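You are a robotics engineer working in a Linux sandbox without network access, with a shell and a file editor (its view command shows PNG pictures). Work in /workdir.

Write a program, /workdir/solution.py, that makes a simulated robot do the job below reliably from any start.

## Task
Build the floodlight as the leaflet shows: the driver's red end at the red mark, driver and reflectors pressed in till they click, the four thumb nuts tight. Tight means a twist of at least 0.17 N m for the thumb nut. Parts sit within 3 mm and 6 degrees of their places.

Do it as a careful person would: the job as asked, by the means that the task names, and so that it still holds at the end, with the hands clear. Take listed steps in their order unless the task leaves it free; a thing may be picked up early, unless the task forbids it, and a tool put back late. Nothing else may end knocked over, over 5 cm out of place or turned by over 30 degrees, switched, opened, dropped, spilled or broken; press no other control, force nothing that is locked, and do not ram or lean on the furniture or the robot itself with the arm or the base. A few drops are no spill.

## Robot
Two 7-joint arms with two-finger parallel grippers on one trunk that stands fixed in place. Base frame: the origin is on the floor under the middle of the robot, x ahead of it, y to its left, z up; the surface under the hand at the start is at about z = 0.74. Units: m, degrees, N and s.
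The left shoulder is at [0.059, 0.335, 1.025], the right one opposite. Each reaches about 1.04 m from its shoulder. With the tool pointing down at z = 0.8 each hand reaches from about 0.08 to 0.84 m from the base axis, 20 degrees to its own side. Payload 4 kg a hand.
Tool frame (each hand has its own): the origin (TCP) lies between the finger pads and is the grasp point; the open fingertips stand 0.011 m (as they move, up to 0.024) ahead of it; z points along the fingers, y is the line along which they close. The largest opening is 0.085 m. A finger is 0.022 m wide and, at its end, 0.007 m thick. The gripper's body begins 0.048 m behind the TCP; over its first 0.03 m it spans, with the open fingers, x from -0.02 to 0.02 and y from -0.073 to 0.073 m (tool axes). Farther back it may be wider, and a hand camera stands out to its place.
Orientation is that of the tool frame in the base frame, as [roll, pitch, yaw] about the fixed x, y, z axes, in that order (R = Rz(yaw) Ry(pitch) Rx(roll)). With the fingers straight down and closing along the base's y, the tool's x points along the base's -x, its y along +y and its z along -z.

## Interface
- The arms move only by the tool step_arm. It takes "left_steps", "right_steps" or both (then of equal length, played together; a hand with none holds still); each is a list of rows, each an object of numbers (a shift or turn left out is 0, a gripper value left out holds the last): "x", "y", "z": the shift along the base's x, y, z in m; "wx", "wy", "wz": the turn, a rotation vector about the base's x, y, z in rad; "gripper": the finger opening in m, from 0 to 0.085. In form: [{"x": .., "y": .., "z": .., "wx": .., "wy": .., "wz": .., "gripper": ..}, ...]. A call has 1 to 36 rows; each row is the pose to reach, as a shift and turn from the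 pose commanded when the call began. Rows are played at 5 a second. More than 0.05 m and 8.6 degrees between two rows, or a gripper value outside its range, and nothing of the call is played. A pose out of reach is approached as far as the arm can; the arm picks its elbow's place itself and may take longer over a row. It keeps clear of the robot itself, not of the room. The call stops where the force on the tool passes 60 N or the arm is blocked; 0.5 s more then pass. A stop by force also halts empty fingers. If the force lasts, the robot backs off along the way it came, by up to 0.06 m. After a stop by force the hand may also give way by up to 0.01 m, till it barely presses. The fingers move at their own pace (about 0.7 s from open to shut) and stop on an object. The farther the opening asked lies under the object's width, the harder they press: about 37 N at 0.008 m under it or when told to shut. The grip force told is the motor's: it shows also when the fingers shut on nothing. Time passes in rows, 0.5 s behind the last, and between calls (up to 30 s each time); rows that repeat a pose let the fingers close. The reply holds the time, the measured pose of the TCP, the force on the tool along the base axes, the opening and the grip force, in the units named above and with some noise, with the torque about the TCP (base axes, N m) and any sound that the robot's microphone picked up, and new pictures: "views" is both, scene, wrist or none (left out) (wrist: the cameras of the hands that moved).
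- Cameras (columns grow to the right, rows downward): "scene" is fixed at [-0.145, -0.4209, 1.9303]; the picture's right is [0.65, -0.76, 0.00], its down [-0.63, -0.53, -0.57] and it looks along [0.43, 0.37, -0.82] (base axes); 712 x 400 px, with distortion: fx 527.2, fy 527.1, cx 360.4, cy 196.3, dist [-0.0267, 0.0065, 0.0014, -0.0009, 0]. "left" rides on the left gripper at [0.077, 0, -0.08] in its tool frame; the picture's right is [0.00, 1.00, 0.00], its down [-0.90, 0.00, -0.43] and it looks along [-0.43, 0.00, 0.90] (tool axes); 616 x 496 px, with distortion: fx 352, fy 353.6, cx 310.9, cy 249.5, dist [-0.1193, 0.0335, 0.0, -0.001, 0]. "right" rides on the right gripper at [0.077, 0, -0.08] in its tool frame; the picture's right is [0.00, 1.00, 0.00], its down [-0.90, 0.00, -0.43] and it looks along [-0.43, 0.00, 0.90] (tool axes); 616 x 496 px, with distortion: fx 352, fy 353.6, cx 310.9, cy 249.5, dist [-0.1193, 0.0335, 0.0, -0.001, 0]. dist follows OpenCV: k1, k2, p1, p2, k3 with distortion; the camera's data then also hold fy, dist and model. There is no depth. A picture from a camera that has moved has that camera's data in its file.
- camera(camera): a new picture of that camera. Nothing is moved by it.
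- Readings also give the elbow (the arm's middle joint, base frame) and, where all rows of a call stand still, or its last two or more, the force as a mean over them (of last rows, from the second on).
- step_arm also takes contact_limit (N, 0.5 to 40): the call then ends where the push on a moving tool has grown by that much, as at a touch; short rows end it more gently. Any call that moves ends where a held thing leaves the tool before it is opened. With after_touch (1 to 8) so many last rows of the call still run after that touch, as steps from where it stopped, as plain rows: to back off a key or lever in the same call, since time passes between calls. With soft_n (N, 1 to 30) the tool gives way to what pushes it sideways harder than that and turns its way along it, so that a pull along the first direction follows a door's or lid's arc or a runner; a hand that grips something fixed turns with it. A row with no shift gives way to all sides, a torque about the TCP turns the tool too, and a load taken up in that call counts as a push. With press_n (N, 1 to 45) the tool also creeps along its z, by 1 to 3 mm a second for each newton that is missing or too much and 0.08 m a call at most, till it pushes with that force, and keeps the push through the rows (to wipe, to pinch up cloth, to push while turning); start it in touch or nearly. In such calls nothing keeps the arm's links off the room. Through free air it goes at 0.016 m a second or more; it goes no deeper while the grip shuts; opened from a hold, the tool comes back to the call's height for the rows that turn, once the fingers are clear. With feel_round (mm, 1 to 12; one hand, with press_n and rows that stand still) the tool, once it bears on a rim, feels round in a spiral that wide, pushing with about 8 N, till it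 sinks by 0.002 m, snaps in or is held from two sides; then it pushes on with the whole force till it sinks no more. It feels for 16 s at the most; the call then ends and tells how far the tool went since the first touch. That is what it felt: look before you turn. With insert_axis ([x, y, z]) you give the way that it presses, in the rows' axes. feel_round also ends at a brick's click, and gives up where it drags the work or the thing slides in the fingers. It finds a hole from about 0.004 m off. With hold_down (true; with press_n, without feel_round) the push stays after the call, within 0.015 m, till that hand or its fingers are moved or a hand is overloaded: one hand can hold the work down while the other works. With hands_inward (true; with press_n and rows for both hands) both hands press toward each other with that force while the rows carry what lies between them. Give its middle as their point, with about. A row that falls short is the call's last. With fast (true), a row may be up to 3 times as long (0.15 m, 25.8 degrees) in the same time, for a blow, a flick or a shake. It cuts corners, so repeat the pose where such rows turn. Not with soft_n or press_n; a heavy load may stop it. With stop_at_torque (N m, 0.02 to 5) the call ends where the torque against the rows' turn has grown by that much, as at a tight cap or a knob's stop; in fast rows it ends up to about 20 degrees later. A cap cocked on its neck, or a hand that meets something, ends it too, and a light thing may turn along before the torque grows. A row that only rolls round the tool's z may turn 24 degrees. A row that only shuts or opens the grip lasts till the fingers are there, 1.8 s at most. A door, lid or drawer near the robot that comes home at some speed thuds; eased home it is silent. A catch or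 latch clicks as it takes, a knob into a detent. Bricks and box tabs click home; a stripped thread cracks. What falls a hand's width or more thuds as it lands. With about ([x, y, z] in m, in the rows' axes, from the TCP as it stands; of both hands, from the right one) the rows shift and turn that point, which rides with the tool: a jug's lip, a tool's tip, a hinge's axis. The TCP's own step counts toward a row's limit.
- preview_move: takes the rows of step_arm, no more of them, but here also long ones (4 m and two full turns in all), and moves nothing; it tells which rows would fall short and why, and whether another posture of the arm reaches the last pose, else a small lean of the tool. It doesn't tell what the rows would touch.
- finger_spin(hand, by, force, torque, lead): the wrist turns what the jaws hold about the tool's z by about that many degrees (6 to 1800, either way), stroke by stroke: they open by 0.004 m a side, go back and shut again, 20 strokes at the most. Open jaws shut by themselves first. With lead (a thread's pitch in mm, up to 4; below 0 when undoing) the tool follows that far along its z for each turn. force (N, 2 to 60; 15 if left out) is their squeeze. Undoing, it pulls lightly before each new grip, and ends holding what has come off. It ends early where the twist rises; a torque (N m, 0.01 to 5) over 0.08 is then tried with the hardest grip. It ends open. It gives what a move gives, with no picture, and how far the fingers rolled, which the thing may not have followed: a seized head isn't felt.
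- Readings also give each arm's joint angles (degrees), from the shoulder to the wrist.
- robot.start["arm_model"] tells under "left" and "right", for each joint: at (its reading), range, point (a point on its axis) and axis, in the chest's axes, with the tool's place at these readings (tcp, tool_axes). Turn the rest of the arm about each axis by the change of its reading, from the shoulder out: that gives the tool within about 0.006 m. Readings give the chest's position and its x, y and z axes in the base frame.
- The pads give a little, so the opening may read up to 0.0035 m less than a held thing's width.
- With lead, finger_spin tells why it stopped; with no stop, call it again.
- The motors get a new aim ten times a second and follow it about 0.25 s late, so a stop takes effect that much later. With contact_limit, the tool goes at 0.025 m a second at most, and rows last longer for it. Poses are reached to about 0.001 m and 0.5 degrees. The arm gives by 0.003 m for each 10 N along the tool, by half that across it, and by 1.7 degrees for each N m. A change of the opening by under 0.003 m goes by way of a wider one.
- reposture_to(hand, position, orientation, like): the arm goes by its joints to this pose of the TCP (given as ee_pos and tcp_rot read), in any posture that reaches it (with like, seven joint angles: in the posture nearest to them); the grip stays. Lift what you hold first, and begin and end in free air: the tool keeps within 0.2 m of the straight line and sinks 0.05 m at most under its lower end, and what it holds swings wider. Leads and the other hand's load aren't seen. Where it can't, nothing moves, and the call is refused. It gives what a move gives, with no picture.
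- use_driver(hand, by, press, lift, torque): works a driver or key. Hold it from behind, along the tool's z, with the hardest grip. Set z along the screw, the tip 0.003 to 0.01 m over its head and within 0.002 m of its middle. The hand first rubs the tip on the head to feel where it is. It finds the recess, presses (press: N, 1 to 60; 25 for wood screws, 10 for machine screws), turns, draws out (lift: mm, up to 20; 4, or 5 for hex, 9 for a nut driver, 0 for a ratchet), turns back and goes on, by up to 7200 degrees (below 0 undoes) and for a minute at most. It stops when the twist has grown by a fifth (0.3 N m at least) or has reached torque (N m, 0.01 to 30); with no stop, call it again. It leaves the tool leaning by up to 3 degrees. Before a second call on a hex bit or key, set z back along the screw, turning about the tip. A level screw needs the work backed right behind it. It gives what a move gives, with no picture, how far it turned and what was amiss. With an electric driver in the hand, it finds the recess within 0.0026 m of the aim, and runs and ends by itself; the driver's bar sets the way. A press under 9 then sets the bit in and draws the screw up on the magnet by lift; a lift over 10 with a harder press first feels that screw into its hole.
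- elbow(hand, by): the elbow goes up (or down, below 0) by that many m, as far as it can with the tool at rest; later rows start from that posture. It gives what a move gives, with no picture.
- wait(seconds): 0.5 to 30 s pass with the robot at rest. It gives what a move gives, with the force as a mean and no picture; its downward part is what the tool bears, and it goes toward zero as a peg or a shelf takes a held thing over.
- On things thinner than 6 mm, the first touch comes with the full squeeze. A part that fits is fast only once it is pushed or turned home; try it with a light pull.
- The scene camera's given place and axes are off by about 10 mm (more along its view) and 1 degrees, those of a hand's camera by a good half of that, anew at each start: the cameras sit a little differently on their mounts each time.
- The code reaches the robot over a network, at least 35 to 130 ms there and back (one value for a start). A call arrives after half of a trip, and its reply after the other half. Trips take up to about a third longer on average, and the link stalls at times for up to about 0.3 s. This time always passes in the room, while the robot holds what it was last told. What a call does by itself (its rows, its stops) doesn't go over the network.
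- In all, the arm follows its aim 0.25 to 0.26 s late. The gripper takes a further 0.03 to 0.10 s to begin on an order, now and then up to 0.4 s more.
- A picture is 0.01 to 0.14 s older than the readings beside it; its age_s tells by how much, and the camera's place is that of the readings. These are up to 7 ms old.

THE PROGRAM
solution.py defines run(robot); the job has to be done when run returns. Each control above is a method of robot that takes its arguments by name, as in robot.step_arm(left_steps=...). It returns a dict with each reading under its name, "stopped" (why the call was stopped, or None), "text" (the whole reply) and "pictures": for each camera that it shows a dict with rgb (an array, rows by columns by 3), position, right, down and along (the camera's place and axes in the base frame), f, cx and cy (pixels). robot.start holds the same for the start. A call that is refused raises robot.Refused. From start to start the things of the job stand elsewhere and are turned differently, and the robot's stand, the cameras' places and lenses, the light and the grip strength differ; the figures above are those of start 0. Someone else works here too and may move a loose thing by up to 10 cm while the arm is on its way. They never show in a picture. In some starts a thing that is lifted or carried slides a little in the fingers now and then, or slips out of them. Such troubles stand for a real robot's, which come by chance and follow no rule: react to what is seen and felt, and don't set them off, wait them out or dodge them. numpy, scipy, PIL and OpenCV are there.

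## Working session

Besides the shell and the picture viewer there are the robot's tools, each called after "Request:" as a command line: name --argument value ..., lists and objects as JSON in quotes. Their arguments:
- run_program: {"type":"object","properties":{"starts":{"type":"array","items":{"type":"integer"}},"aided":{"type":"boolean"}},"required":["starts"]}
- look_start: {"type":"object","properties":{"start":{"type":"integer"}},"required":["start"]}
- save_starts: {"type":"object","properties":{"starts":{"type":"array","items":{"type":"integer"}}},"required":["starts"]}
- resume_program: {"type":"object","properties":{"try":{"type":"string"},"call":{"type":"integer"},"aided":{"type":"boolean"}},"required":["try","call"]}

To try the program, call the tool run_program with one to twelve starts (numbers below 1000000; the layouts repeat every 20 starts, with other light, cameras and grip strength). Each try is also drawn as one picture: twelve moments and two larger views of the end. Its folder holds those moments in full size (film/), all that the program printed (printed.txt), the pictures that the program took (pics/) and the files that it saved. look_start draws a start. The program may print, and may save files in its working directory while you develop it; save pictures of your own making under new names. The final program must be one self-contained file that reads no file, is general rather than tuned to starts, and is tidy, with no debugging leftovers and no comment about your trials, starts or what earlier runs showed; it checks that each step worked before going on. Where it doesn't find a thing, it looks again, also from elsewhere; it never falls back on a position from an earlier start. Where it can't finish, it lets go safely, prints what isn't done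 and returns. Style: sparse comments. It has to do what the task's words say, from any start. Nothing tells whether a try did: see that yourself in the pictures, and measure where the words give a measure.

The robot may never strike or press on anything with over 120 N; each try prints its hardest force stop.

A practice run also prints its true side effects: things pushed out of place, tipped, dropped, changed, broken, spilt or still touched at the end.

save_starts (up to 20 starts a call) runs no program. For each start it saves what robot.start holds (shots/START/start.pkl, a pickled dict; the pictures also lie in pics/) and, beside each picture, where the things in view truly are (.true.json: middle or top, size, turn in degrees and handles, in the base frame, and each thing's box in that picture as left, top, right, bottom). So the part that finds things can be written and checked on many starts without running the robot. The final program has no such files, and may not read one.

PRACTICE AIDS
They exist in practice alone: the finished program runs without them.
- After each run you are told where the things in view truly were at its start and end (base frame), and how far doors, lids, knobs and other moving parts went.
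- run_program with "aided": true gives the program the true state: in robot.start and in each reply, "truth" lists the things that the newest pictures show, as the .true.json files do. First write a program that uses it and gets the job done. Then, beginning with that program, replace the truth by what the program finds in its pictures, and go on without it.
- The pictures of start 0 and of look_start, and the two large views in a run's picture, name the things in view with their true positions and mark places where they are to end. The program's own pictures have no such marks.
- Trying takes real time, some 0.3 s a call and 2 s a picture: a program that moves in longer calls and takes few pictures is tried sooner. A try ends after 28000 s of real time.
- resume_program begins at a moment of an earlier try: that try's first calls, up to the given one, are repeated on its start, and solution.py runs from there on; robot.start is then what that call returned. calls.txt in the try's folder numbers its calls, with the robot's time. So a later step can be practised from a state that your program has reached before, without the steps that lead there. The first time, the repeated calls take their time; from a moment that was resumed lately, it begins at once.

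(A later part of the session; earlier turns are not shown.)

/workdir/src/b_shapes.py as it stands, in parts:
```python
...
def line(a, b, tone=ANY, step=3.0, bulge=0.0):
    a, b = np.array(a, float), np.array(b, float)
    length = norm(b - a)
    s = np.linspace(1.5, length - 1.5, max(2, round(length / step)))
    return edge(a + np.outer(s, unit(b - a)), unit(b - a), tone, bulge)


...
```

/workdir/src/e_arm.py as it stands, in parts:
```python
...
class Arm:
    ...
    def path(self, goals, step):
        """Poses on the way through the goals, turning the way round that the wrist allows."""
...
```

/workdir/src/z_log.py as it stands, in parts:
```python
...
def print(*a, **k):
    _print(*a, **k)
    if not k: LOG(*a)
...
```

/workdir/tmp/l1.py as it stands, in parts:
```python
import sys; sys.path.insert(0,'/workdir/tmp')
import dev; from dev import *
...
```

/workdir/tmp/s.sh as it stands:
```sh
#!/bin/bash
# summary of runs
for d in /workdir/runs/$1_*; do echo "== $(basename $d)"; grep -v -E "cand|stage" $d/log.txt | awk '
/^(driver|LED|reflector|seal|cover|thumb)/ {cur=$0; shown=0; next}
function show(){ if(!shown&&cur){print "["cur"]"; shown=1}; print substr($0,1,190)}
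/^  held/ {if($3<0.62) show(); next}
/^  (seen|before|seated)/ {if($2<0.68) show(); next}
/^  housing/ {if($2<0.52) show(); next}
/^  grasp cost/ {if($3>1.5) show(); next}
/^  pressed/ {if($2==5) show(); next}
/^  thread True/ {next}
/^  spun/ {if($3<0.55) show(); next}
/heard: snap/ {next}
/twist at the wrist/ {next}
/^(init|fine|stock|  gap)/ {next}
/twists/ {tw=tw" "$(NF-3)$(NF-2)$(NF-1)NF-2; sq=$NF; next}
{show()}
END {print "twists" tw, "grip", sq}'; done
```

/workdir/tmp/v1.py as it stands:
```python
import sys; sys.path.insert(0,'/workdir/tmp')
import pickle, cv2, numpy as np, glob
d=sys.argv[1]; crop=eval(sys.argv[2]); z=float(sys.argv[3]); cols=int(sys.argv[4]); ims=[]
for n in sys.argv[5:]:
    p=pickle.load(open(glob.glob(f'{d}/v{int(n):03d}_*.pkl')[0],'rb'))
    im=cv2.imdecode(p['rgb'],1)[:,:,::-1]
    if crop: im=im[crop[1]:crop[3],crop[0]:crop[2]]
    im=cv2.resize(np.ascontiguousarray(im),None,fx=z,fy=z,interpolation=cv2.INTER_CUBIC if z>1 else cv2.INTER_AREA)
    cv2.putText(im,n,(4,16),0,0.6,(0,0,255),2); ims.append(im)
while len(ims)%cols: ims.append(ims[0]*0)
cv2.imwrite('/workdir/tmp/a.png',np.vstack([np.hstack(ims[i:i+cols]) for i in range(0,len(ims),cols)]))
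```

```bash
cd /workdir; tmp/s.sh 017 | grep -v -E "fell short|no thumb nut" | cut -c1-170 | awk '/out of reach/{n++; if(n>1) next} /^==/{n=0} {print}'
```

```text
== 017_start10
[seal frame left 0.15 call 296]
  seen 0.67 365 [305.3 429.9 760.8] -92.6 tilt 2.1 ('true err', array([-0.7, -1.2,  3.3]), -93.0, 0, [0.758, 0.763])
[thumb nut left 0.03 call 416]
  !! 433 stopped in row 12 (left hand): the held thing left the tool; the commanded pose is now the measured one ['heard: thud', 'stopped in row 12 (left hand): the held 
Looking again: the left hand lost its part.
[thumb nut left 0.44 call 526]
  !! 719 None ['right hand out of reach, approached as far as the arm can: row 6 (row 6: joint 1 at its end (1 is at the shoulder); short by 0.004 m and 0.0 degrees)']
Stopped: the thumb nut could not be fitted.
Not done: thumb nut.
twists 0.19,0.22,0.06]8 0.19,0.21,0.15]8 0.2,0.11,0.03]8 grip 24.5
== 017_start11
[LED module left 0.05 call 79]
  !! 92 stopped in row 8 (left hand): the held thing left the tool; the commanded pose is now the measured one ['stopped in row 8 (left hand): the held thing left the too
Looking again: the left hand lost its part.
[LED module left 1.73 call 157]
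  grasp cost 1.73 wind 144 room 0.003
[LED module left 7.52 call 193]
  grasp cost 7.52 wind 168 room -0.007
  seen 0.39 50 [409.6 388.6 739.7] 177.7 tilt 6.6 ('true err', array([ 42. , 215.9, -17.8]), -89.0, 0, [0.758, 0.769])
Looking again: the LED module is no longer where it was.
Looking again: no LED module is to be seen.
Looking again: no LED module is to be seen.
  !! 263 None ['left hand out of reach, approached as far as the arm can: row 7 (row 7: joint 1 at its end (1 is at the shoulder); short by 0.03 m and 1.0 degrees)']
Stopped: the LED module could not be fitted.
Not done: LED module, reflector, reflector, reflector, seal frame, cover, thumb nut, thumb nut, thumb nut, thumb nut.
twists grip 
== 017_start12
[reflector right 0.05 call 250]
  before 0.17 [ -9.3   0.5   6.9   1.8 250.5   0.9]
Looking again: the reflector is no longer between the fingers.
[reflector right 0.09 call 286]
  before 0.65 [ 1.4  0.1  0.2 -0.4 -0.2 -0.1]
[thumb nut right 0.39 call 543]
The floodlight is built.
twists 0.28,0.35,0.29]4 0.26,0.23,0.53]8 0.23,0.25,0.49]4 0.4,0.22,0.43]6 grip 44.4
== 017_start13
[driver left 0.04 call 49]
  pressed 5 [-1.6  0.2 -0.1  4.4 -9.5 -2.6] [-0.6 -0.7  0.2] 1
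[LED module left 0.04 call 127]
  !! 162 stopped in row 6 (left hand): it sank and bears again, or is held from two sides; the commanded pose is now the measured one ['the left tool went since the first
  pressed 5 [ 0.6  0.7 -0.2 -2.1  3.   3.2] [0.6 0.  0.3] 0
[reflector left 0.03 call 206]
  before 0.67 [-0.4 -0.5 -0.  -0.6  3.  -0.5]
[thumb nut right 1.89 call 561]
  grasp cost 1.89 wind 132 room 0.003
Looking again: the fingers did not close on the thumb nut.
[thumb nut right 0.84 call 603]
Looking again: the fingers did not close on the thumb nut.
[thumb nut left 1.13 call 647]
Looking again: the fingers did not close on the thumb nut.
[thumb nut left 2.59 call 689]
  grasp cost 2.59 wind 141 room 0.001
  grasp cost 1.93 wind 156 room 0.003
Looking again: the fingers did not close on the thumb nut.
[thumb nut left 1.13 call 731]
The floodlight is built.
twists 0.28,0.26,0.41]6 0.19,0.26,0.45]5 [0.3,0.32,0.29]3 0.22,0.34,0.43]4 grip 39.2
== 017_start14
[reflector left 0.14 call 216]
  before 0.62 [ 0.3 -0.2  0.5 -1.2 -4.7 -0.8]
[cover left 0.26 call 318]
  housing 0.49 235 [-0.1  0.2 -0.1  0.  -0.  -0.3]
  housing 0.48 228 [ 0.3 -0.1 -0.1  0.   0.  -0.3]
  housing 0.49 208 [ 0.2 -0.1 -0.1 -0.   0.  -0.7]
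[thumb nut left 0.01 call 349]
  before 0.13 [ -2.8  -1.5   6.2  -0.5 208.9  -0.9]
Looking again: the thumb nut is no longer between the fingers.
[thumb nut left 0.01 call 384]
  !! 386 None ['left hand out of reach, approached as far as the arm can: row 22 (row 22: joint 1 at its end (1 is at the shoulder); short by 0.004 m and 0.0 degrees)']
[thumb nut left 0.01 call 414]
Stopped: the thumb nut could not be fitted.
Not done: thumb nut, thumb nut, thumb nut, thumb nut.
twists grip 
== 017_start15
[reflector right 0.22 call 186]
Looking again: the reflector is no longer between the fingers.
[cover left 0.27 call 357]
  housing 0.51 275 [ 0.3  0.1  0.1 -0.1 -0.   0.3]
[thumb nut left 0.04 call 561]
The floodlight is built.
twists 0.24,0.34,0.36]5 0.26,0.29,0.37]5 0.3,0.31,0.34]4 0.23,0.37,0.41]7 grip 31.7
== 017_start2
[driver left 0.22 call 49]
  pressed 5 [-0.2  0.1  0.1  1.4  5.5 -0.5] [0.1 0.3 0.4] 1
[reflector left 0.65 call 257]
  held 83 0.61 [-0.   0.1  0.   0.2 -1.2 -0. ] ('true err', array([ 1.7,  0.3, -2.1]), -112.0, 14, [0.778, 0.808])
  pressed 5 [   5.4   -2.1   -1.8   28.3 -422.9   44.2] [-1.9 -4.   8. ] 0
  held 88 0.54 [  0.8   1.6   1.9   1.5 199.3  -2. ] ('true err', array([ 4.9,  1.6, -8.2]), 58.0, 22, [0.819, 0.855])
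  held 89 0.46 [-6.8 -0.3  5.1  3.2 30.2  0.1] ('true err', array([-0.9, -1.2, -3.5]), 43.0, 31, [0.778, 0.824])
  held 90 0.46 [ 2.5 -0.1 -3.5  1.2 -7.3 -0. ] ('true err', array([ 0.9, -0.6, -7.1]), 43.0, 31, [0.762, 0.809])
  held 91 0.46 [ 0.  -0.1 -0.  -0.4  0.1  0. ] ('true err', array([ 0.9, -0.7, -6.7]), 44.0, 30, [0.76, 0.807])
  held 92 0.47 [  10.8    0.    -6.5    1.  -245.2    3. ] ('true err', array([  8.9,   0.2, -13.8]), 45.0, 30, [0.759, 0.801])
  pressed 5 [  12.6   -5.5   -8.9   -5.8 -261.8   25.9] [-1.9 -6.6 11.2] 0
  held 93 0.46 [ -7.4   0.2  -1.1   0.1 244.6  -3.1] ('true err', array([  4.4,  -0.3, -17.3]), 45.0, 31, [0.778, 0.821])
  held 94 0.46 [   1.3    0.1    4.7   -1.2 -111.4    3. ] ('true err', array([ -3.9,   0.3, -11.8]), -137.0, 31, [0.823, 0.865])
  held 95 0.53 [   6.     0.1   -2.2   -4.6 -268.8    2.6] ('true err', array([ -5.9,  -0.2, -14.8]), -136.0, 34, [0.784, 0.825])
  held 96 0.47 [   6.9   -0.1    1.5   -1.2 -161.6    2.1] ('true err', array([ -6.5,  -0.8, -15.3]), -136.0, 44, [0.774, 0.824])
  held 97 0.49 [   9.9   -0.2    4.2    0.3 -107.5    2.2] ('true err', array([-14. ,  -1.2, -13. ]), -137.0, 38, [0.759, 0.803])
  !! 330 stopped in row 6 (left hand): it sank and bears again, or is held from two sides; the commanded pose is now the measured one ['the left tool went since the first
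  held 98 0.46 [   1.     0.2    2.9   -0.4 -261.2    2.3] ('true err', array([-11.2,  -3. , -14.4]), -136.0, 49, [0.757, 0.807])
  housing 0.21 24 [ 3.6  2.2 -0.   0.   0.  -1.3]
  pressed 5 [ -21.8    0.7   -6.8   49.4 -392.8   37.2] [-0.4  0.1  1.2] 0
Looking again: the reflector does not go into its seat.
  set down 0.23 [604. 228. 746.]
  tight way 0.005
[reflector right 20.62 call 366]
  grasp cost 20.62 wind 308 room -0.018
  tight way -0.003
  tight way 0.001
  seen 0.01 1 [ 558.  -394.3  747.3] 45.0 tilt 3.1 ('true err', array([ 132.2, -601.8,  -19.3]), -166.0, 0, [0.766, 0.785])
Looking again: the reflector is no longer where it was.
[reflector right 1.27 call 399]
  seen 0.1 15 [ 649.6 -365.8  763. ] -119.9 tilt 5.3 ('true err', array([  43.3, -588. ,   16.5]), 142.0, 63, [0.729, 0.783])
Looking again: the reflector is no longer where it was.
[reflector right 3.8 call 432]
  grasp cost 3.8 wind 13 room 0.005
  seen 0.22 31 [ 555.  -354.7  795.2] -15.0 tilt 4.8 ('true err', array([ 129.7, -563. ,   28.7]), -166.0, 0, [0.766, 0.785])
Looking again: the reflector is no longer where it was.
  !! 447 None ['right hand out of reach, approached as far as the arm can: row 4 (row 4: joint 1 at its end (1 is at the shoulder); short by 0.015 m and 0.0 degrees)']
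Stopped: the reflector could not be fitted.
Not done: reflector, seal frame, cover, thumb nut, thumb nut, thumb nut, thumb nut.
twists grip 
== 017_start3
[seal frame left 0.19 call 280]
Looking again: the fingers did not close on the seal frame.
[thumb nut left 0.36 call 533]
  thread False
  housing 0.45 181 [-1.7 -1.   0.3  0.2  0.2  5.1]
[thumb nut right 0.05 call 615]
  housing 0.48 317 [ 0.1 -2.6  0.1 -0.  -0.1 -0.6]
The floodlight is built.
twists 0.15,0.19,0.1]8 0.2,0.22,0.13]8 0.17,0.14,0.1]8 0.15,0.16,-0.01]8 0.17,0.08,0.1]8 0.08,0.07,0.2]8 0.16,0.13,0.18]8 0.19,0.17,0.15]8 grip 20.2
== 017_start5
[driver left 1.62 call 49]
  grasp cost 1.62 wind 135 room 0.014
  grasp cost 1.7 wind 135 room 0.011
[reflector left 0.09 call 208]
  before 0.64 [ 0.  -0.2 -0.  -2.9 -1.6  0. ]
[reflector left 0.08 call 240]
  before 0.65 [ 0.1  0.1  0.4 -1.1 -4.5 -0. ]
[thumb nut left 1.19 call 505]
The floodlight is built.
twists 0.29,0.34,0.36]6 0.27,0.31,0.21]8 0.16,0.28,0.45]8 [0.33,0.32,0.39]3 grip 43.5
== 017_start6
[LED module right 1.76 call 160]
  grasp cost 1.76 wind 107 room 0.003
  grasp cost 1.64 wind 107 room 0.004
[cover left 0.28 call 326]
  held 100 0.55 [-0.  -0.   0.2  0.6 -0.6 -0.2] ('true err', array([-0.4,  0.5,  0.8]), -2.0, 1, [0.816, 0.859])
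  housing 0.48 207 [ 0.1  0.1  0.   0.  -0.   1.4]
[thumb nut left 1.12 call 517]
  grasp cost 2.55 wind 121 room 0.001
Looking again: the fingers met something beside the thumb nut.
[thumb nut left 1.12 call 554]
  grasp cost 2.55 wind 121 room 0.001
  thread False
The floodlight is built.
twists [0.32,0.38,0.41]3 0.33,0.31,0.4]5 0.34,0.3,0.29]5 0.34,0.18,0.41]4 grip 30.2
== 017_start7
[reflector right 0.15 call 187]
Looking again: the reflector is no longer between the fingers.
[reflector right 0.15 call 222]
Looking again: the reflector is no longer between the fingers.
[reflector right 0.15 call 258]
Looking again: the reflector is no longer between the fingers.
[reflector right 0.15 call 294]
Looking again: the reflector is no longer between the fingers.
[reflector right 0.15 call 330]
Looking again: the reflector is no longer between the fingers.
[reflector right 0.15 call 366]
Looking again: the reflector is no longer between the fingers.
  !! 397 None ['left hand out of reach, approached as far as the arm can: row 6 (row 6: joint 1 at its end (1 is at the shoulder); short by 0.003 m and 0.0 degrees)']
Stopped: the reflector could not be fitted.
Not done: reflector, reflector, reflector, seal frame, cover, thumb nut, thumb nut, thumb nut, thumb nut.
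twists grip 
== 017_start8
[reflector right 0.05 call 192]
  before 0.66 [-0.4 -0.4 -0.2 -0.8  1.9  1.1]
[cover left 0.16 call 341]
  housing 0.49 273 [-0.1 -0.1 -0.1 -0.1 -0.  -1.7]
  housing 0.48 265 [-0.1  0.1  0.1  0.   0.   1.3]
[thumb nut left 2.59 call 548]
  grasp cost 2.59 wind 131 room 0.001
  grasp cost 2.59 wind 131 room 0.001
Looking again: the thumb nut is no longer between the fingers.
[thumb nut left 1.96 call 582]
  grasp cost 1.96 wind 161 room 0.003
  grasp cost 1.96 wind 162 room 0.003
The floodlight is built.
twists 0.36,0.27,0.36]6 0.31,0.33,0.27]5 0.27,0.28,0.38]4 [0.35,0.43,0.44]3 grip 31.0
```

```bash
cd /workdir && cat > tmp/calls.py <<'EOF'
import re,ast,numpy as np
def calls(d):
    out=[]
    for l in open(f'/workdir/runs/{d}/calls_full.txt'):
        m=re.match(r'(\d+) ([\d.]+) (\w+) (\w+) (\{.*?\}) (\[.*?\]) (\[.*?\]) (\[.*?\]) (\[.*?\]) (\S+) (\S+) (\[.*?\]) (.*)',l)
        if not m: continue
        g=m.groups(); e=ast.literal_eval
        try: kw=e(g[4])
        except Exception: kw={}
        out.append(dict(n=int(g[0]),t=float(g[1]),k=g[2],side=g[3],kw=kw,pos=np.array(e(g[5])),rot=np.array(e(g[6])),f=np.array(e(g[7])),m=np.array(e(g[8])),gap=float(g[9]),sq=float(g[10]),j=np.array(e(g[11])),rest=g[12]))
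    return out
def show(d,a,b):
    np.set_printoptions(suppress=True,linewidth=200)
    for c in calls(d):
        if a<=c['n']<=b: print(c['n'],c['t'],c['k'][:6],c['side'][0],{k[-5:]:v for k,v in c['kw'].items() if k!='hand'},(c['pos']*1000).round(1),c['rot'],c['f'],c['m'][2],round(c['gap']*1000,1),c['sq'],c['rest'][:50].replace('None []',''))
if __name__=='__main__':
    import sys; show(sys.argv[1],int(sys.argv[2]),int(sys.argv[3]))
EOF
cat > tmp/j1.py <<'EOF'
import sys; sys.path.insert(0,'/workdir/tmp')
from calls import *
import cv2
ims=[]
for s in (14,11,13,10):
  C=calls(f'017_start{s}')
  for side in ('left','right'):
    im=np.full((380,800,3),255,np.uint8)
    for k,col in ((0,(0,0,255)),(1,(0,160,0)),(2,(255,0,0)),(4,(0,160,200)),(5,(160,0,160))):
        p=np.array([(c['n'],190-c['j'][k]) for c in C if c['side']==side],np.int32)
        cv2.polylines(im,[p],False,col,1)
    cv2.line(im,(0,190),(800,190),(0,0,0)); cv2.putText(im,f'{s} {side}',(5,20),0,.6,(0,0,0)); ims.append(im)
cv2.imwrite('/workdir/tmp/a.png',np.vstack([np.hstack(ims[i:i+2]) for i in range(0,8,2)]))
EOF
python3 tmp/j1.py; for s in 2 3 5 6 7 8 10 11 12 13 14 15; do python3 - <<EOF
import sys; sys.path.insert(0,'/workdir/tmp')
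from calls import *
C=calls('017_start$s')
print($s,[(side,np.percentile([c['sq'] for c in C if c['side']==side and c['sq']>5] or [0],[5,50,95]).round().tolist()) for side in ('left','right')])
EOF
done; grep -E "twists|spun|rolled" runs/017_start3/log.txt runs/017_start10/log.txt | cut -c10-200 | grep -v "spun False"
```

```text
2 [('left', [23.0, 33.0, 36.0]), ('right', [34.0, 35.0, 38.0])]
3 [('left', [17.0, 18.0, 20.0]), ('right', [18.0, 19.0, 20.0])]
5 [('left', [35.0, 38.0, 44.0]), ('right', [35.0, 43.0, 44.0])]
6 [('left', [25.0, 27.0, 31.0]), ('right', [25.0, 26.0, 28.0])]
7 [('left', [0.0, 0.0, 0.0]), ('right', [26.0, 26.0, 27.0])]
8 [('left', [25.0, 28.0, 31.0]), ('right', [27.0, 28.0, 29.0])]
10 [('left', [20.0, 22.0, 25.0]), ('right', [20.0, 21.0, 24.0])]
11 [('left', [26.0, 27.0, 28.0]), ('right', [0.0, 0.0, 0.0])]
12 [('left', [36.0, 40.0, 44.0]), ('right', [35.0, 37.0, 44.0])]
13 [('left', [32.0, 35.0, 39.0]), ('right', [31.0, 35.0, 39.0])]
14 [('left', [27.0, 28.0, 31.0]), ('right', [26.0, 26.0, 28.0])]
15 [('left', [26.0, 29.0, 32.0]), ('right', [28.0, 29.0, 32.0])]
start3/log.txt:  !! 424 the twist at the wrist rose to the torque asked for ['fingers rolled: 322.0', 'strokes: 4', 'stopped: the twist at the wrist rose to the torque asked for']
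start3/log.txt:  spun True 0.87 [-0.1  0.2  0.4 -2.  -0.4  0. ] [ 0.5  0.3  0.6 -1.8 -1.2 -0. ] ('true err', array([-0.1, -0.5,  0.2]), -101.0, 0, [0.797, 0.813])
start3/log.txt:  twists [0.23, 0.3, 0.18, 0.17, 0.13, 0.15, 0.19, 0.1] 19.9
start3/log.txt:  !! 478 the twist at the wrist rose to the torque asked for ['fingers rolled: 322.0', 'strokes: 4', 'stopped: the twist at the wrist rose to the torque asked for']
start3/log.txt:  spun True 0.88 [-0.1  0.  -0.8  0.6 -1.3  0. ] [ 0.3  0.3  0.6 -6.9 -6.   0. ] ('true err', array([ 0.9,  0. , -0.2]), -104.0, 0, [0.797, 0.813])
start3/log.txt:  twists [0.15, 0.19, 0.15, 0.18, 0.22, 0.2, 0.22, 0.13] 20.0
start3/log.txt:  !! 490 the twist at the wrist rose to the torque asked for ['fingers rolled: 62.0', 'strokes: 4', 'stopped: the twist at the wrist rose to the torque asked for']
start3/log.txt:  spun True 0.84 [ 0.  -0.   0.3 -3.1 -4.6 -0. ] [-0.2  0.6 -2.4 -3.7 -5.6  0. ] ('true err', array([ 1.2, -0.1,  0.5]), -112.0, 0, [0.797, 0.813])
start3/log.txt:  twists [0.26, 0.06, 0.22, 0.14, 0.14, 0.17, 0.14, 0.1] 19.4
start3/log.txt:  !! 505 the twist at the wrist rose to the torque asked for ['fingers rolled: 1.0', 'strokes: 2', 'stopped: the twist at the wrist rose to the torque asked for']
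start3/log.txt:  spun True 0.87 [-0.1  0.4  0.1  0.4 -1.7 -0. ] [ 0.4  1.  -1.  -2.6 -3.5  0. ] ('true err', array([ 0.7, -0.6,  0.3]), -116.0, 0, [0.797, 0.813])
start3/log.txt:  twists [0.23, 0.18, 0.24, 0.21, 0.17, 0.15, 0.16, -0.01] 20.0
start3/log.txt:  !! 518 the twist at the wrist rose to the torque asked for ['fingers rolled: 2.0', 'strokes: 2', 'stopped: the twist at the wrist rose to the torque asked for']
start3/log.txt:  spun True 0.87 [-0.1  0.3  0.   0.2 -2.3  0. ] [ 0.9  0.8 -1.   1.5 -3.6 -0. ] ('true err', array([ 0.9, -0.2,  0.1]), -118.0, 0, [0.797, 0.813])
start3/log.txt:  twists [0.29, 0.23, 0.18, 0.16, 0.17, 0.17, 0.08, 0.1] 19.9
start3/log.txt:  !! 582 the twist at the wrist rose to the torque asked for ['fingers rolled: 373.0', 'strokes: 5', 'stopped: the twist at the wrist rose to the torque asked for']
start3/log.txt:  spun True 0.86 [-0.   0.6 -0.8 -1.2  0.3  0. ] [ 0.2  0.9  0.3 -9.5 -6.8  0.1] ('true err', array([ 0.3,  0.7, -0.5]), 50.0, 0, [0.797, 0.813])
start3/log.txt:  twists [0.18, 0.08, 0.14, 0.12, 0.1, 0.08, 0.07, 0.2] 19.8
start3/log.txt:  !! 594 the twist at the wrist rose to the torque asked for ['fingers rolled: 1.0', 'strokes: 2', 'stopped: the twist at the wrist rose to the torque asked for']
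start3/log.txt:  spun True 0.82 [-0.1  0.3 -0.8 -2.2 -5.3  0. ] [-1.1  1.  -1.  -2.8  1.1  0. ] ('true err', array([ 0.6,  0.4, -0.5]), 46.0, 0, [0.797, 0.813])
start3/log.txt:  twists [0.22, 0.28, 0.22, 0.21, 0.1, 0.16, 0.13, 0.18] 19.7
start3/log.txt:  !! 656 the twist at the wrist rose to the torque asked for ['fingers rolled: 270.0', 'strokes: 4', 'stopped: the twist at the wrist rose to the torque asked for']
start3/log.txt:  spun True 0.78 [-0.1  0.  -0.1 -2.2 -3.   0. ] [-0.2 -0.  -1.4  4.2 -8.6 -0. ] ('true err', array([ 0.3, -0.3, -0.1]), -35.0, 0, [0.797, 0.813])
start3/log.txt:  twists [0.21, 0.23, 0.27, 0.25, 0.23, 0.19, 0.17, 0.15] 20.2
start10/log.txt:  !! 399 the twist at the wrist rose to the torque asked for ['fingers rolled: 373.0', 'strokes: 5', 'stopped: the twist at the wrist rose to the torque asked for']
start10/log.txt:  spun True 0.79 [-0.1  0.3 -0.1  1.4 -1.5 -0. ] [-0.6 -0.3 -0.1 -3.5  0.9  0. ] ('true err', array([-0.2, -0.8,  0.3]), -40.0, 0, [0.797, 0.813])
start10/log.txt:  twists [0.21, 0.24, 0.22, 0.24, 0.21, 0.19, 0.22, 0.06] 24.5
start10/log.txt:  !! 511 the twist at the wrist rose to the torque asked for ['fingers rolled: 322.0', 'strokes: 4', 'stopped: the twist at the wrist rose to the torque asked for']
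start10/log.txt:  spun True 0.8 [-0.  -0.2 -0.2 -1.7  1.2  0. ] [-1.4  0.3 -0.6 -3.6 -5.   0. ] ('true err', array([-1.1, -0.6,  0.6]), 121.0, 0, [0.797, 0.813])
start10/log.txt:  twists [0.18, 0.2, 0.21, 0.3, 0.26, 0.19, 0.21, 0.15] 24.5
start10/log.txt:  !! 566 the twist at the wrist rose to the torque asked for ['fingers rolled: 373.0', 'strokes: 5', 'stopped: the twist at the wrist rose to the torque asked for']
start10/log.txt:  spun True 0.79 [-0.2  0.2  0.5 -0.1 -2.9  0. ] [-0.9 -0.6 -1.  -2.3 -2.   0. ] ('true err', array([-1. , -0.8,  0.9]), 128.0, 0, [0.797, 0.813])
start10/log.txt:  twists [0.22, 0.21, 0.28, 0.24, 0.17, 0.2, 0.11, 0.03] 24.5
```

View /workdir/tmp/a.png

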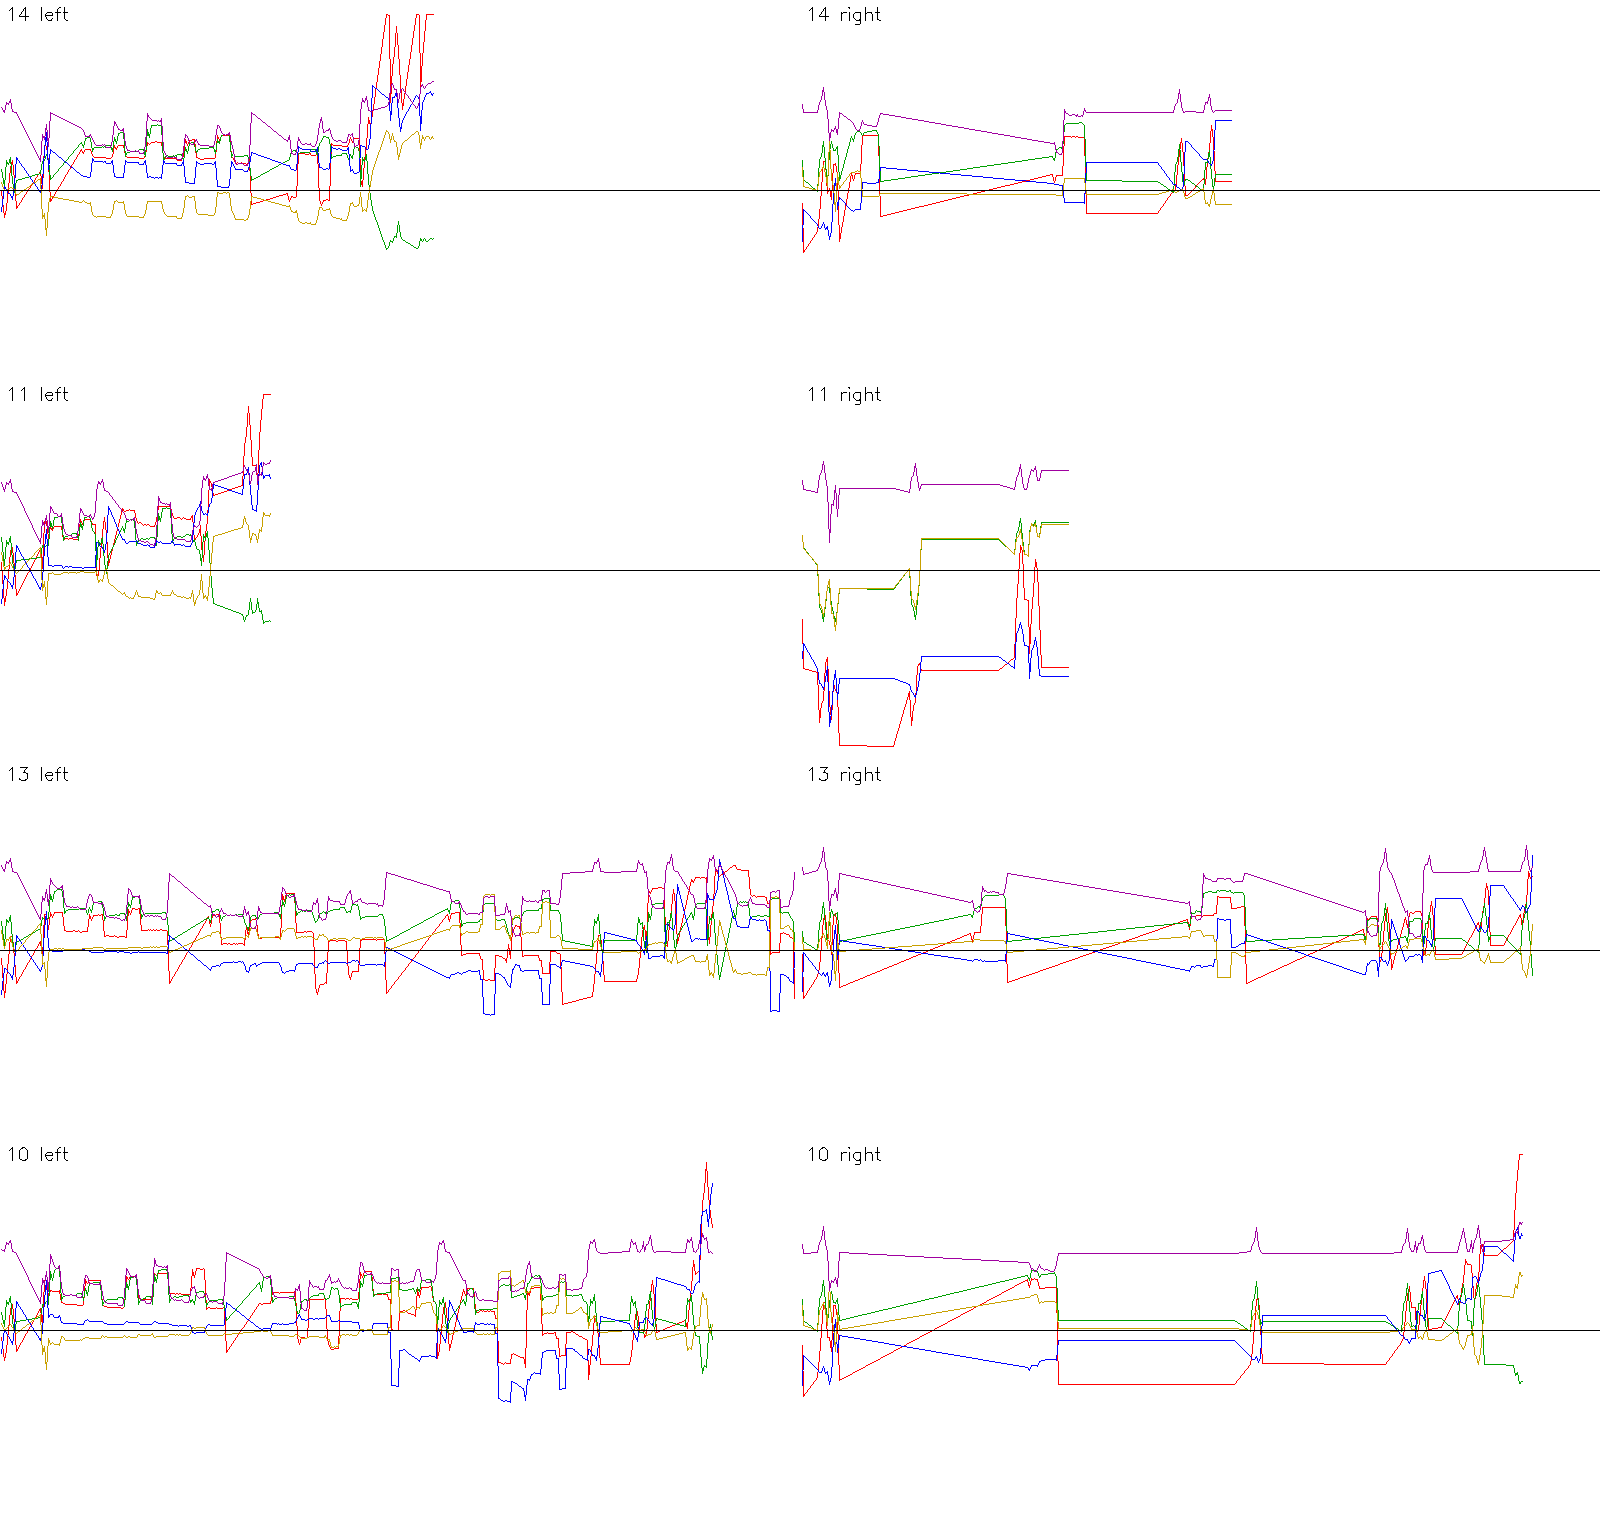

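```bash
cd /workdir
python3 tmp/calls.py 017_start10 428 436; grep -v -E "cand|stage" runs/017_start10/log.txt | grep -A12 "call 416" | cut -c1-170; python3 tmp/calls.py 017_start11 87 95;  grep -v -E "stage" runs/017_start11/log.txt | grep -A32 "call 79" | cut -c1-200; grep -v -E "cand" runs/017_start2/log.txt | grep -A36 "call 257" | cut -c1-170; python3 tmp/calls.py 017_start2 260 275
```

```text
428 881.0 step_a l {'steps': 3} [ 339.6 -117.4  774.5] [ 179.8   -0.1 -120.1] [-0.1 -0.2  0. ] 0.0 36.4 0.1 
429 882.3 step_a l {'steps': 3} [ 339.  -117.3  774.1] [-179.9    0.3 -119.6] [ 0.7 -0.9 -0.5] -0.02 36.4 0.1 
430 883.9 step_a l {'steps': 3} [ 339.  -117.3  774. ] [-179.9    0.3 -119.6] [-0.4 -0.5  0.4] 0.03 24.6 21.5 
431 889.4 step_a l {'steps': 24, 'limit': 7} [ 338.7 -117.4  793.7] [-179.9    0.3 -119.6] [ 0.5 -0.1  0. ] -0.03 24.6 21.5 
433 892.4 step_a l {'steps': 21} [347.4  28.6 874.2] [-179.8    0.2  -97.6] [ 0.2 -0.3  0.1] -0.01 14.8 0.1 stopped in row 12 (left hand): the held thing left
434 894.0 wait r {'conds': 1} [ 319.2 -593.3 1059.4] [179.9  -0.3  74.9] [-0.9  0.4  0.4] -0.01 49.6 0.0 
435 896.2 step_a l {'steps': 8} [345.1  26.5 894.1] [-179.8    0.   -97.9] [ 1.   0.2 -0.4] 0.02 14.8 0.1 
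436 898.2 step_a l {'steps': 7} [345.4  27.5 934.3] [-179.8   -0.1  -97.9] [-0.1  1.2 -0.4] 0.0 14.8 0.0 
thumb nut left 0.03 call 416
  grasp cost 0.03 wind 118 room 0.041
  seen 0.92 140 [ 338.9 -117.7  746.5] 60.0 tilt 1.9 ('true err', array([-1. , -0.4,  0.5]), -161.0, 0, [0.746, 0.762])
  grasp cost 0.03 wind 118 room 0.04
  before 0.84 [ 0.5  0.3 -0.   1.8  1.7 -1.7]
  gap 0.0246 21.5 [-0.4 -0.5  0.4]
  held 118 0.83 [ 1.  -0.4  0.   0.3  0.2 -0. ] ('true err', array([-0.5, -0.1,  0.2]), -161.0, 0, [0.766, 0.782])
  !! 433 stopped in row 12 (left hand): the held thing left the tool; the commanded pose is now the measured one ['heard: thud', 'stopped in row 12 (left hand): the held 
Looking again: the left hand lost its part.
  housing 0.78 3177 [-0.   0.1 -0.5  0.1 -0.   1.8]
stock [('hou', 413, 166, 740), ('thu', 394, 23, 741), ('thu', 255, -133, 747)]
thumb nut left 0.06 call 461
  grasp cost 0.06 wind 133 room 0.017
87 169.2 step_a l {'steps': 10, 'limit': 5} [ 444.4 -114.2  778.5] [179.9   0.  -89.8] [0.  0.  0.2] -0.03 52.0 0.1 
88 170.3 step_a l {'steps': 3} [ 445.5 -113.9  778.7] [179.9   0.  -89.8] [-0.4 -0.2  0.2] 0.0 52.0 0.0 
89 171.7 step_a l {'steps': 3} [ 445.8 -114.4  778.9] [179.9   0.  -89.8] [-1.3 -1.2  0.4] 0.0 40.0 27.2 
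90 177.1 step_a l {'steps': 24, 'limit': 7} [ 445.1 -113.8  798.2] [179.9   0.  -89.8] [-0.2  0.  -0.8] 0.0 40.0 27.2 
92 179.2 step_a l {'steps': 16} [424.6 -25.4 842. ] [-179.9    0.   -89.2] [1.8 1.8 0. ] 0.04 30.1 0.1 stopped in row 8 (left hand): the held thing left 
93 180.8 wait r {'conds': 1} [ 315.1 -593.  1059.4] [180.   -0.4  75. ] [-0.7 -0.3 -0.3] -0.02 85.0 0.0 
94 183.0 step_a l {'steps': 8} [423.4 -28.4 862.4] [180.   -0.1 -89.3] [ 1.1  0.4 -0.8] 0.01 30.1 0.0 
95 185.0 step_a l {'steps': 7} [422.7 -28.  902. ] [180.   -0.1 -89.3] [-0.2  0.8 -0.3] 0.01 30.1 0.0 
LED module left 0.05 call 79
  grasp cost 0.05 wind 140 room 0.026
   cand LED module 1.21 33 [ 445.5 -114.2  754.1] 1.0 112 0.96 True
  seen 1.0 223 [ 445.4 -114.2  754.5] 90.2 tilt 0.5 ('true err', array([0.5, 0.8, 1. ]), -90.0, 0, [0.754, 0.765])
  grasp cost 0.05 wind 140 room 0.027
  before 0.96 [ 0.1 -0.1 -0.2 -2.3  1.8 -2.2]
  gap 0.04 27.2 [-1.3 -1.2  0.4]
  held 35 0.97 [ 1.2  0.3 -0.4  1.9  1.   1.5] ('true err', array([0.6, 1. , 0.1]), -90.0, 0, [0.773, 0.784])
  !! 92 stopped in row 8 (left hand): the held thing left the tool; the commanded pose is now the measured one ['stopped in row 8 (left hand): the held thing left the tool; the commanded pose is now t
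Looking again: the left hand lost its part.
   cand housing 1.16 39 [390.8 124.4 740.5] 0.92 712 1.0 True
  housing 0.88 2987 [ 0.3 -0.1 -0.2  0.6 -0.4  0.1]
   cand LED module 1.21 46 [448.1 -43.7 753.4] 0.93 104 1.0 True
   cand LED module 1.16 46 [ 444.7 -186.1  754.3] 0.79 88 1.0 True
   cand LED module 0.78 47 [399.2 -55.1 744.1] 0.71 80 0.0 False
   cand LED module 0.78 46 [396.7 -51.4 757. ] 0.71 80 0.0 False
   cand LED module 0.75 37 [413.3 395.3 747. ] 0.27 30 1.0 False
   cand LED module 0.74 45 [397.8 -56.  747. ] 0.56 63 0.0 False
   cand LED module 0.72 39 [502.7 320.9 756.8] 0.33 37 1.0 False
   cand LED module 0.71 38 [423.1 479.7 755.8] 0.37 41 1.0 False
   cand LED module 0.71 38 [545.5 470.7 758. ] 0.39 44 1.0 False
   cand LED module 0.69 39 [440.9 325.2 758.2] 0.29 33 1.0 False
   cand LED module 0.69 40 [441.3 325.7 757.9] 0.28 31 1.0 False
   cand LED module 0.69 41 [425.3 481.8 754.1] 0.36 40 1.0 False
   cand LED module 0.68 38 [415.4 448.  746.8] 0.41 46 1.0 False
   cand LED module 0.68 38 [487.2 496.2 751.2] 0.27 30 0.96 False
   cand LED module 0.68 40 [425.  324.2 758.7] 0.38 42 1.0 False
   cand LED module 0.67 40 [458.2 326.7 755.3] 0.3 34 1.0 False
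   cand LED module 0.67 41 [515.7 489.7 753.8] 0.41 46 1.0 False
   cand LED module 0.67 40 [499.8 323.1 756.9] 0.35 36 1.0 False
   cand LED module 0.67 39 [541.  386.9 754.5] 0.29 32 1.0 False
   cand LED module 0.67 39 [531.  318.1 755.7] 0.36 40 0.96 False
   cand LED module 0.67 39 [445.5 368.  757.5] 0.38 42 0.0 False
reflector left 0.65 call 257
  grasp cost 0.65 wind 58 room 0.008
  seen 1.0 144 [ 393.4 -205.1  740.5] -0.0 tilt 0.9 ('true err', array([0.5, 0.9, 1. ]), 47.0, 0, [0.74, 0.759])
  grasp cost 0.52 wind 43 room 0.01
     stage 0.47 [ 0.3  0.   0.  -0.1 -2.6 -0. ]
     stage 0.45 [ 0.3  0.   0.  -0.1 -2.7 -0. ]
     stage 0.9 [  1.6  -0.   -1.   -0.4 -69.6  -0. ]
  before 0.9 [  1.7  -0.2  -1.   -0.6 -68.5   1.2]
  gap 0.042 33.9 [ 1.  -0.7  2.1]
     stage 0.32 [ 0.3  0.3 -0.  -0.2 -1.2 -0. ]
     stage 0.32 [ 1.1 -0.  -0.   0.8  0.  -0. ]
     stage 0.62 [   2.6    2.    -0.     5.2 -197.7    0.2]
  held 81 0.62 [   2.6    2.    -0.     5.2 -197.7    0.2] ('true err', array([ 0.7,  0.5, -1.9]), 44.0, 9, [0.759, 0.786])
     stage 0.64 [-0.  -0.  -0.   0.6 -0.9 -0. ]
  held 82 0.64 [-0.  -0.  -0.   0.6 -0.9 -0. ] ('true err', array([ 1.3,  0. , -2.3]), -112.0, 14, [0.815, 0.844])
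  housing 0.88 383 [-0.2  0.   0.   0.   0.  -1.8]
     stage 0.61 [-0.   0.1  0.   0.2 -1.2 -0. ]
  held 83 0.61 [-0.   0.1  0.   0.2 -1.2 -0. ] ('true err', array([ 1.7,  0.3, -2.1]), -112.0, 14, [0.778, 0.808])
  housing 0.82 305 [ 0.1  0.1  0.1  0.1 -0.   0.8]
     stage 0.59 [ 0.2  0.1 -0.   0.9  0.2 -0. ]
     stage 0.59 [ 0.2  0.2 -0.   0.8  0.1 -0. ]
     stage 0.66 [ 0.6  0.5 -0.8  0.7 38.2 -0. ]
  held 84 0.66 [ 0.6  0.5 -0.8  0.7 38.2 -0. ] ('true err', array([ 0.3, -1. , -2.8]), -111.0, 14, [0.77, 0.8])
  housing 0.84 289 [-0.2  0.1 -0.   0.1  0.1  1.3]
     stage 0.36 [-0.1  0.2 -0.  -0.7 -0.2 -0. ]
     stage 0.4 [-0.3  0.1  0.  -0.3 -0.6 -0. ]
     stage 0.68 [   2.5   -0.2    3.3    2.2 -203.6    1.3]
  held 85 0.68 [   2.5   -0.2    3.3    2.2 -203.6    1.3] ('true err', array([ 0.5, -0.5,  0.2]), -111.0, 9, [0.764, 0.79])
  housing 0.79 222 [ 0.  -0.2  0.   0.1  0.   1.1]
  pressed 0 [  -0.    -0.5    1.8    1.  -204.3    5. ] [-3.2  0.2 12. ] 0
     stage 0.52 [ 0.   0.1 -0.  -0.   0.7  0. ]
     stage 0.48 [ 0.   0.1 -0.  -0.   0.5  0. ]
     stage 0.69 [   4.3   -0.7   -4.2    3.9 -218.7    2. ]
  held 86 0.69 [   4.3   -0.7   -4.2    3.9 -218.7    2. ] ('true err', array([-2.2, -0.7, -4.2]), -109.0, 9, [0.764, 0.79])
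  housing 0.78 225 [ 0.1 -0.4 -0.1  0.   0.1 -2.4]
  pressed 5 [   5.4   -2.1   -1.8   28.3 -422.9   44.2] [-1.9 -4.   8. ] 0
     stage 0.56 [ 0.  -0.1 -0.   0.   0.5  0. ]
260 468.7 step_a l {'steps': 7} [ 453.5 -204.4  867.8] [-179.9   -0.1 -180. ] [-0.1 -0.5 -0.8] -0.02 53.8 0.0 
262 471.6 step_a l {'steps': 10} [ 393.7 -205.1  785.3] [179.9   0.  164.9] [ 0.  -0.5 -0.1] 0.04 53.8 0.2 
264 475.5 step_a l {'steps': 14, 'limit': 5} [ 393.5 -205.1  770.1] [179.9  -0.1 164.9] [ 0.  -0.6  0.4] 0.02 53.8 0.0 
265 477.0 step_a l {'steps': 3} [ 393.8 -205.1  771.1] [179.8   0.1 164.9] [ 1.  -0.7  2.1] 0.01 42.0 33.9 
266 482.4 step_a l {'steps': 24, 'limit': 7} [ 392.2 -206.4  790.4] [179.9   0.  164.9] [-0.9 -0.5 -0.6] -0.02 42.0 33.6 
268 490.5 step_a l {'steps': 35} [461.8 214.6 847.6] [-179.5  -11.4    9.7] [ 0.2 -0.5  0.6] -0.01 42.0 34.2 
270 492.6 step_a l {'steps': 7} [459.3 214.2 811. ] [-179.9  -11.3    9.8] [ 0.  -0.5 -0.5] -0.01 42.0 33.2 
272 493.9 step_a l {'steps': 3} [460.  213.2 802.1] [-179.7  -11.7    9.4] [-0.6  0.3  0. ] 0.0 42.0 33.4 
273 495.1 step_a l {'steps': 3} [460.  213.2 802.2] [-179.7  -11.7    9.4] [-0.5  0.9  0.2] 0.0 42.0 33.6 
274 496.3 step_a l {'steps': 3} [459.9 213.2 803.1] [-179.7  -11.7    9.4] [-0.2  0.4  0. ] -0.01 42.0 33.3 
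275 497.5 step_a l {'steps': 3} [460.  214.1 803.1] [-179.7  -11.7    9.9] [ 0.3 -1.   0. ] 0.01 42.0 34.0 
```

```bash
cd /workdir && python3 tmp/v1.py runs/017_start2 "(160,130,460,420)" 1.5 4 78 80 81 82 84 85 86 89; cp tmp/a.png tmp/b.png; python3 tmp/v1.py runs/017_start11 None 1 2 46 47; cp tmp/a.png tmp/c.png; ls runs/017_start10/v1[23]*; python3 tmp/v1.py runs/017_start10 None 1 2 122 123; python3 -c "
import cv2,numpy as np
cv2.imwrite('tmp/a.png',np.vstack([cv2.imread('tmp/c.png'),cv2.imread('tmp/a.png')]))"
```

```text
runs/017_start10/v120_left.pkl
runs/017_start10/v121_left.pkl
runs/017_start10/v122_left.pkl
runs/017_start10/v123_left.pkl
runs/017_start10/v124_left.pkl
runs/017_start10/v125_right.pkl
runs/017_start10/v126_right.pkl
runs/017_start10/v127_right.pkl
runs/017_start10/v128_right.pkl
runs/017_start10/v129_right.pkl
runs/017_start10/v130_right.pkl
runs/017_start10/v131_left.pkl
runs/017_start10/v132_left.pkl
runs/017_start10/v133_left.pkl
runs/017_start10/v134_left.pkl
runs/017_start10/v135_left.pkl
runs/017_start10/v136_left.pkl
runs/017_start10/v137_left.pkl
runs/017_start10/v138_left.pkl
runs/017_start10/v139_left.pkl
```

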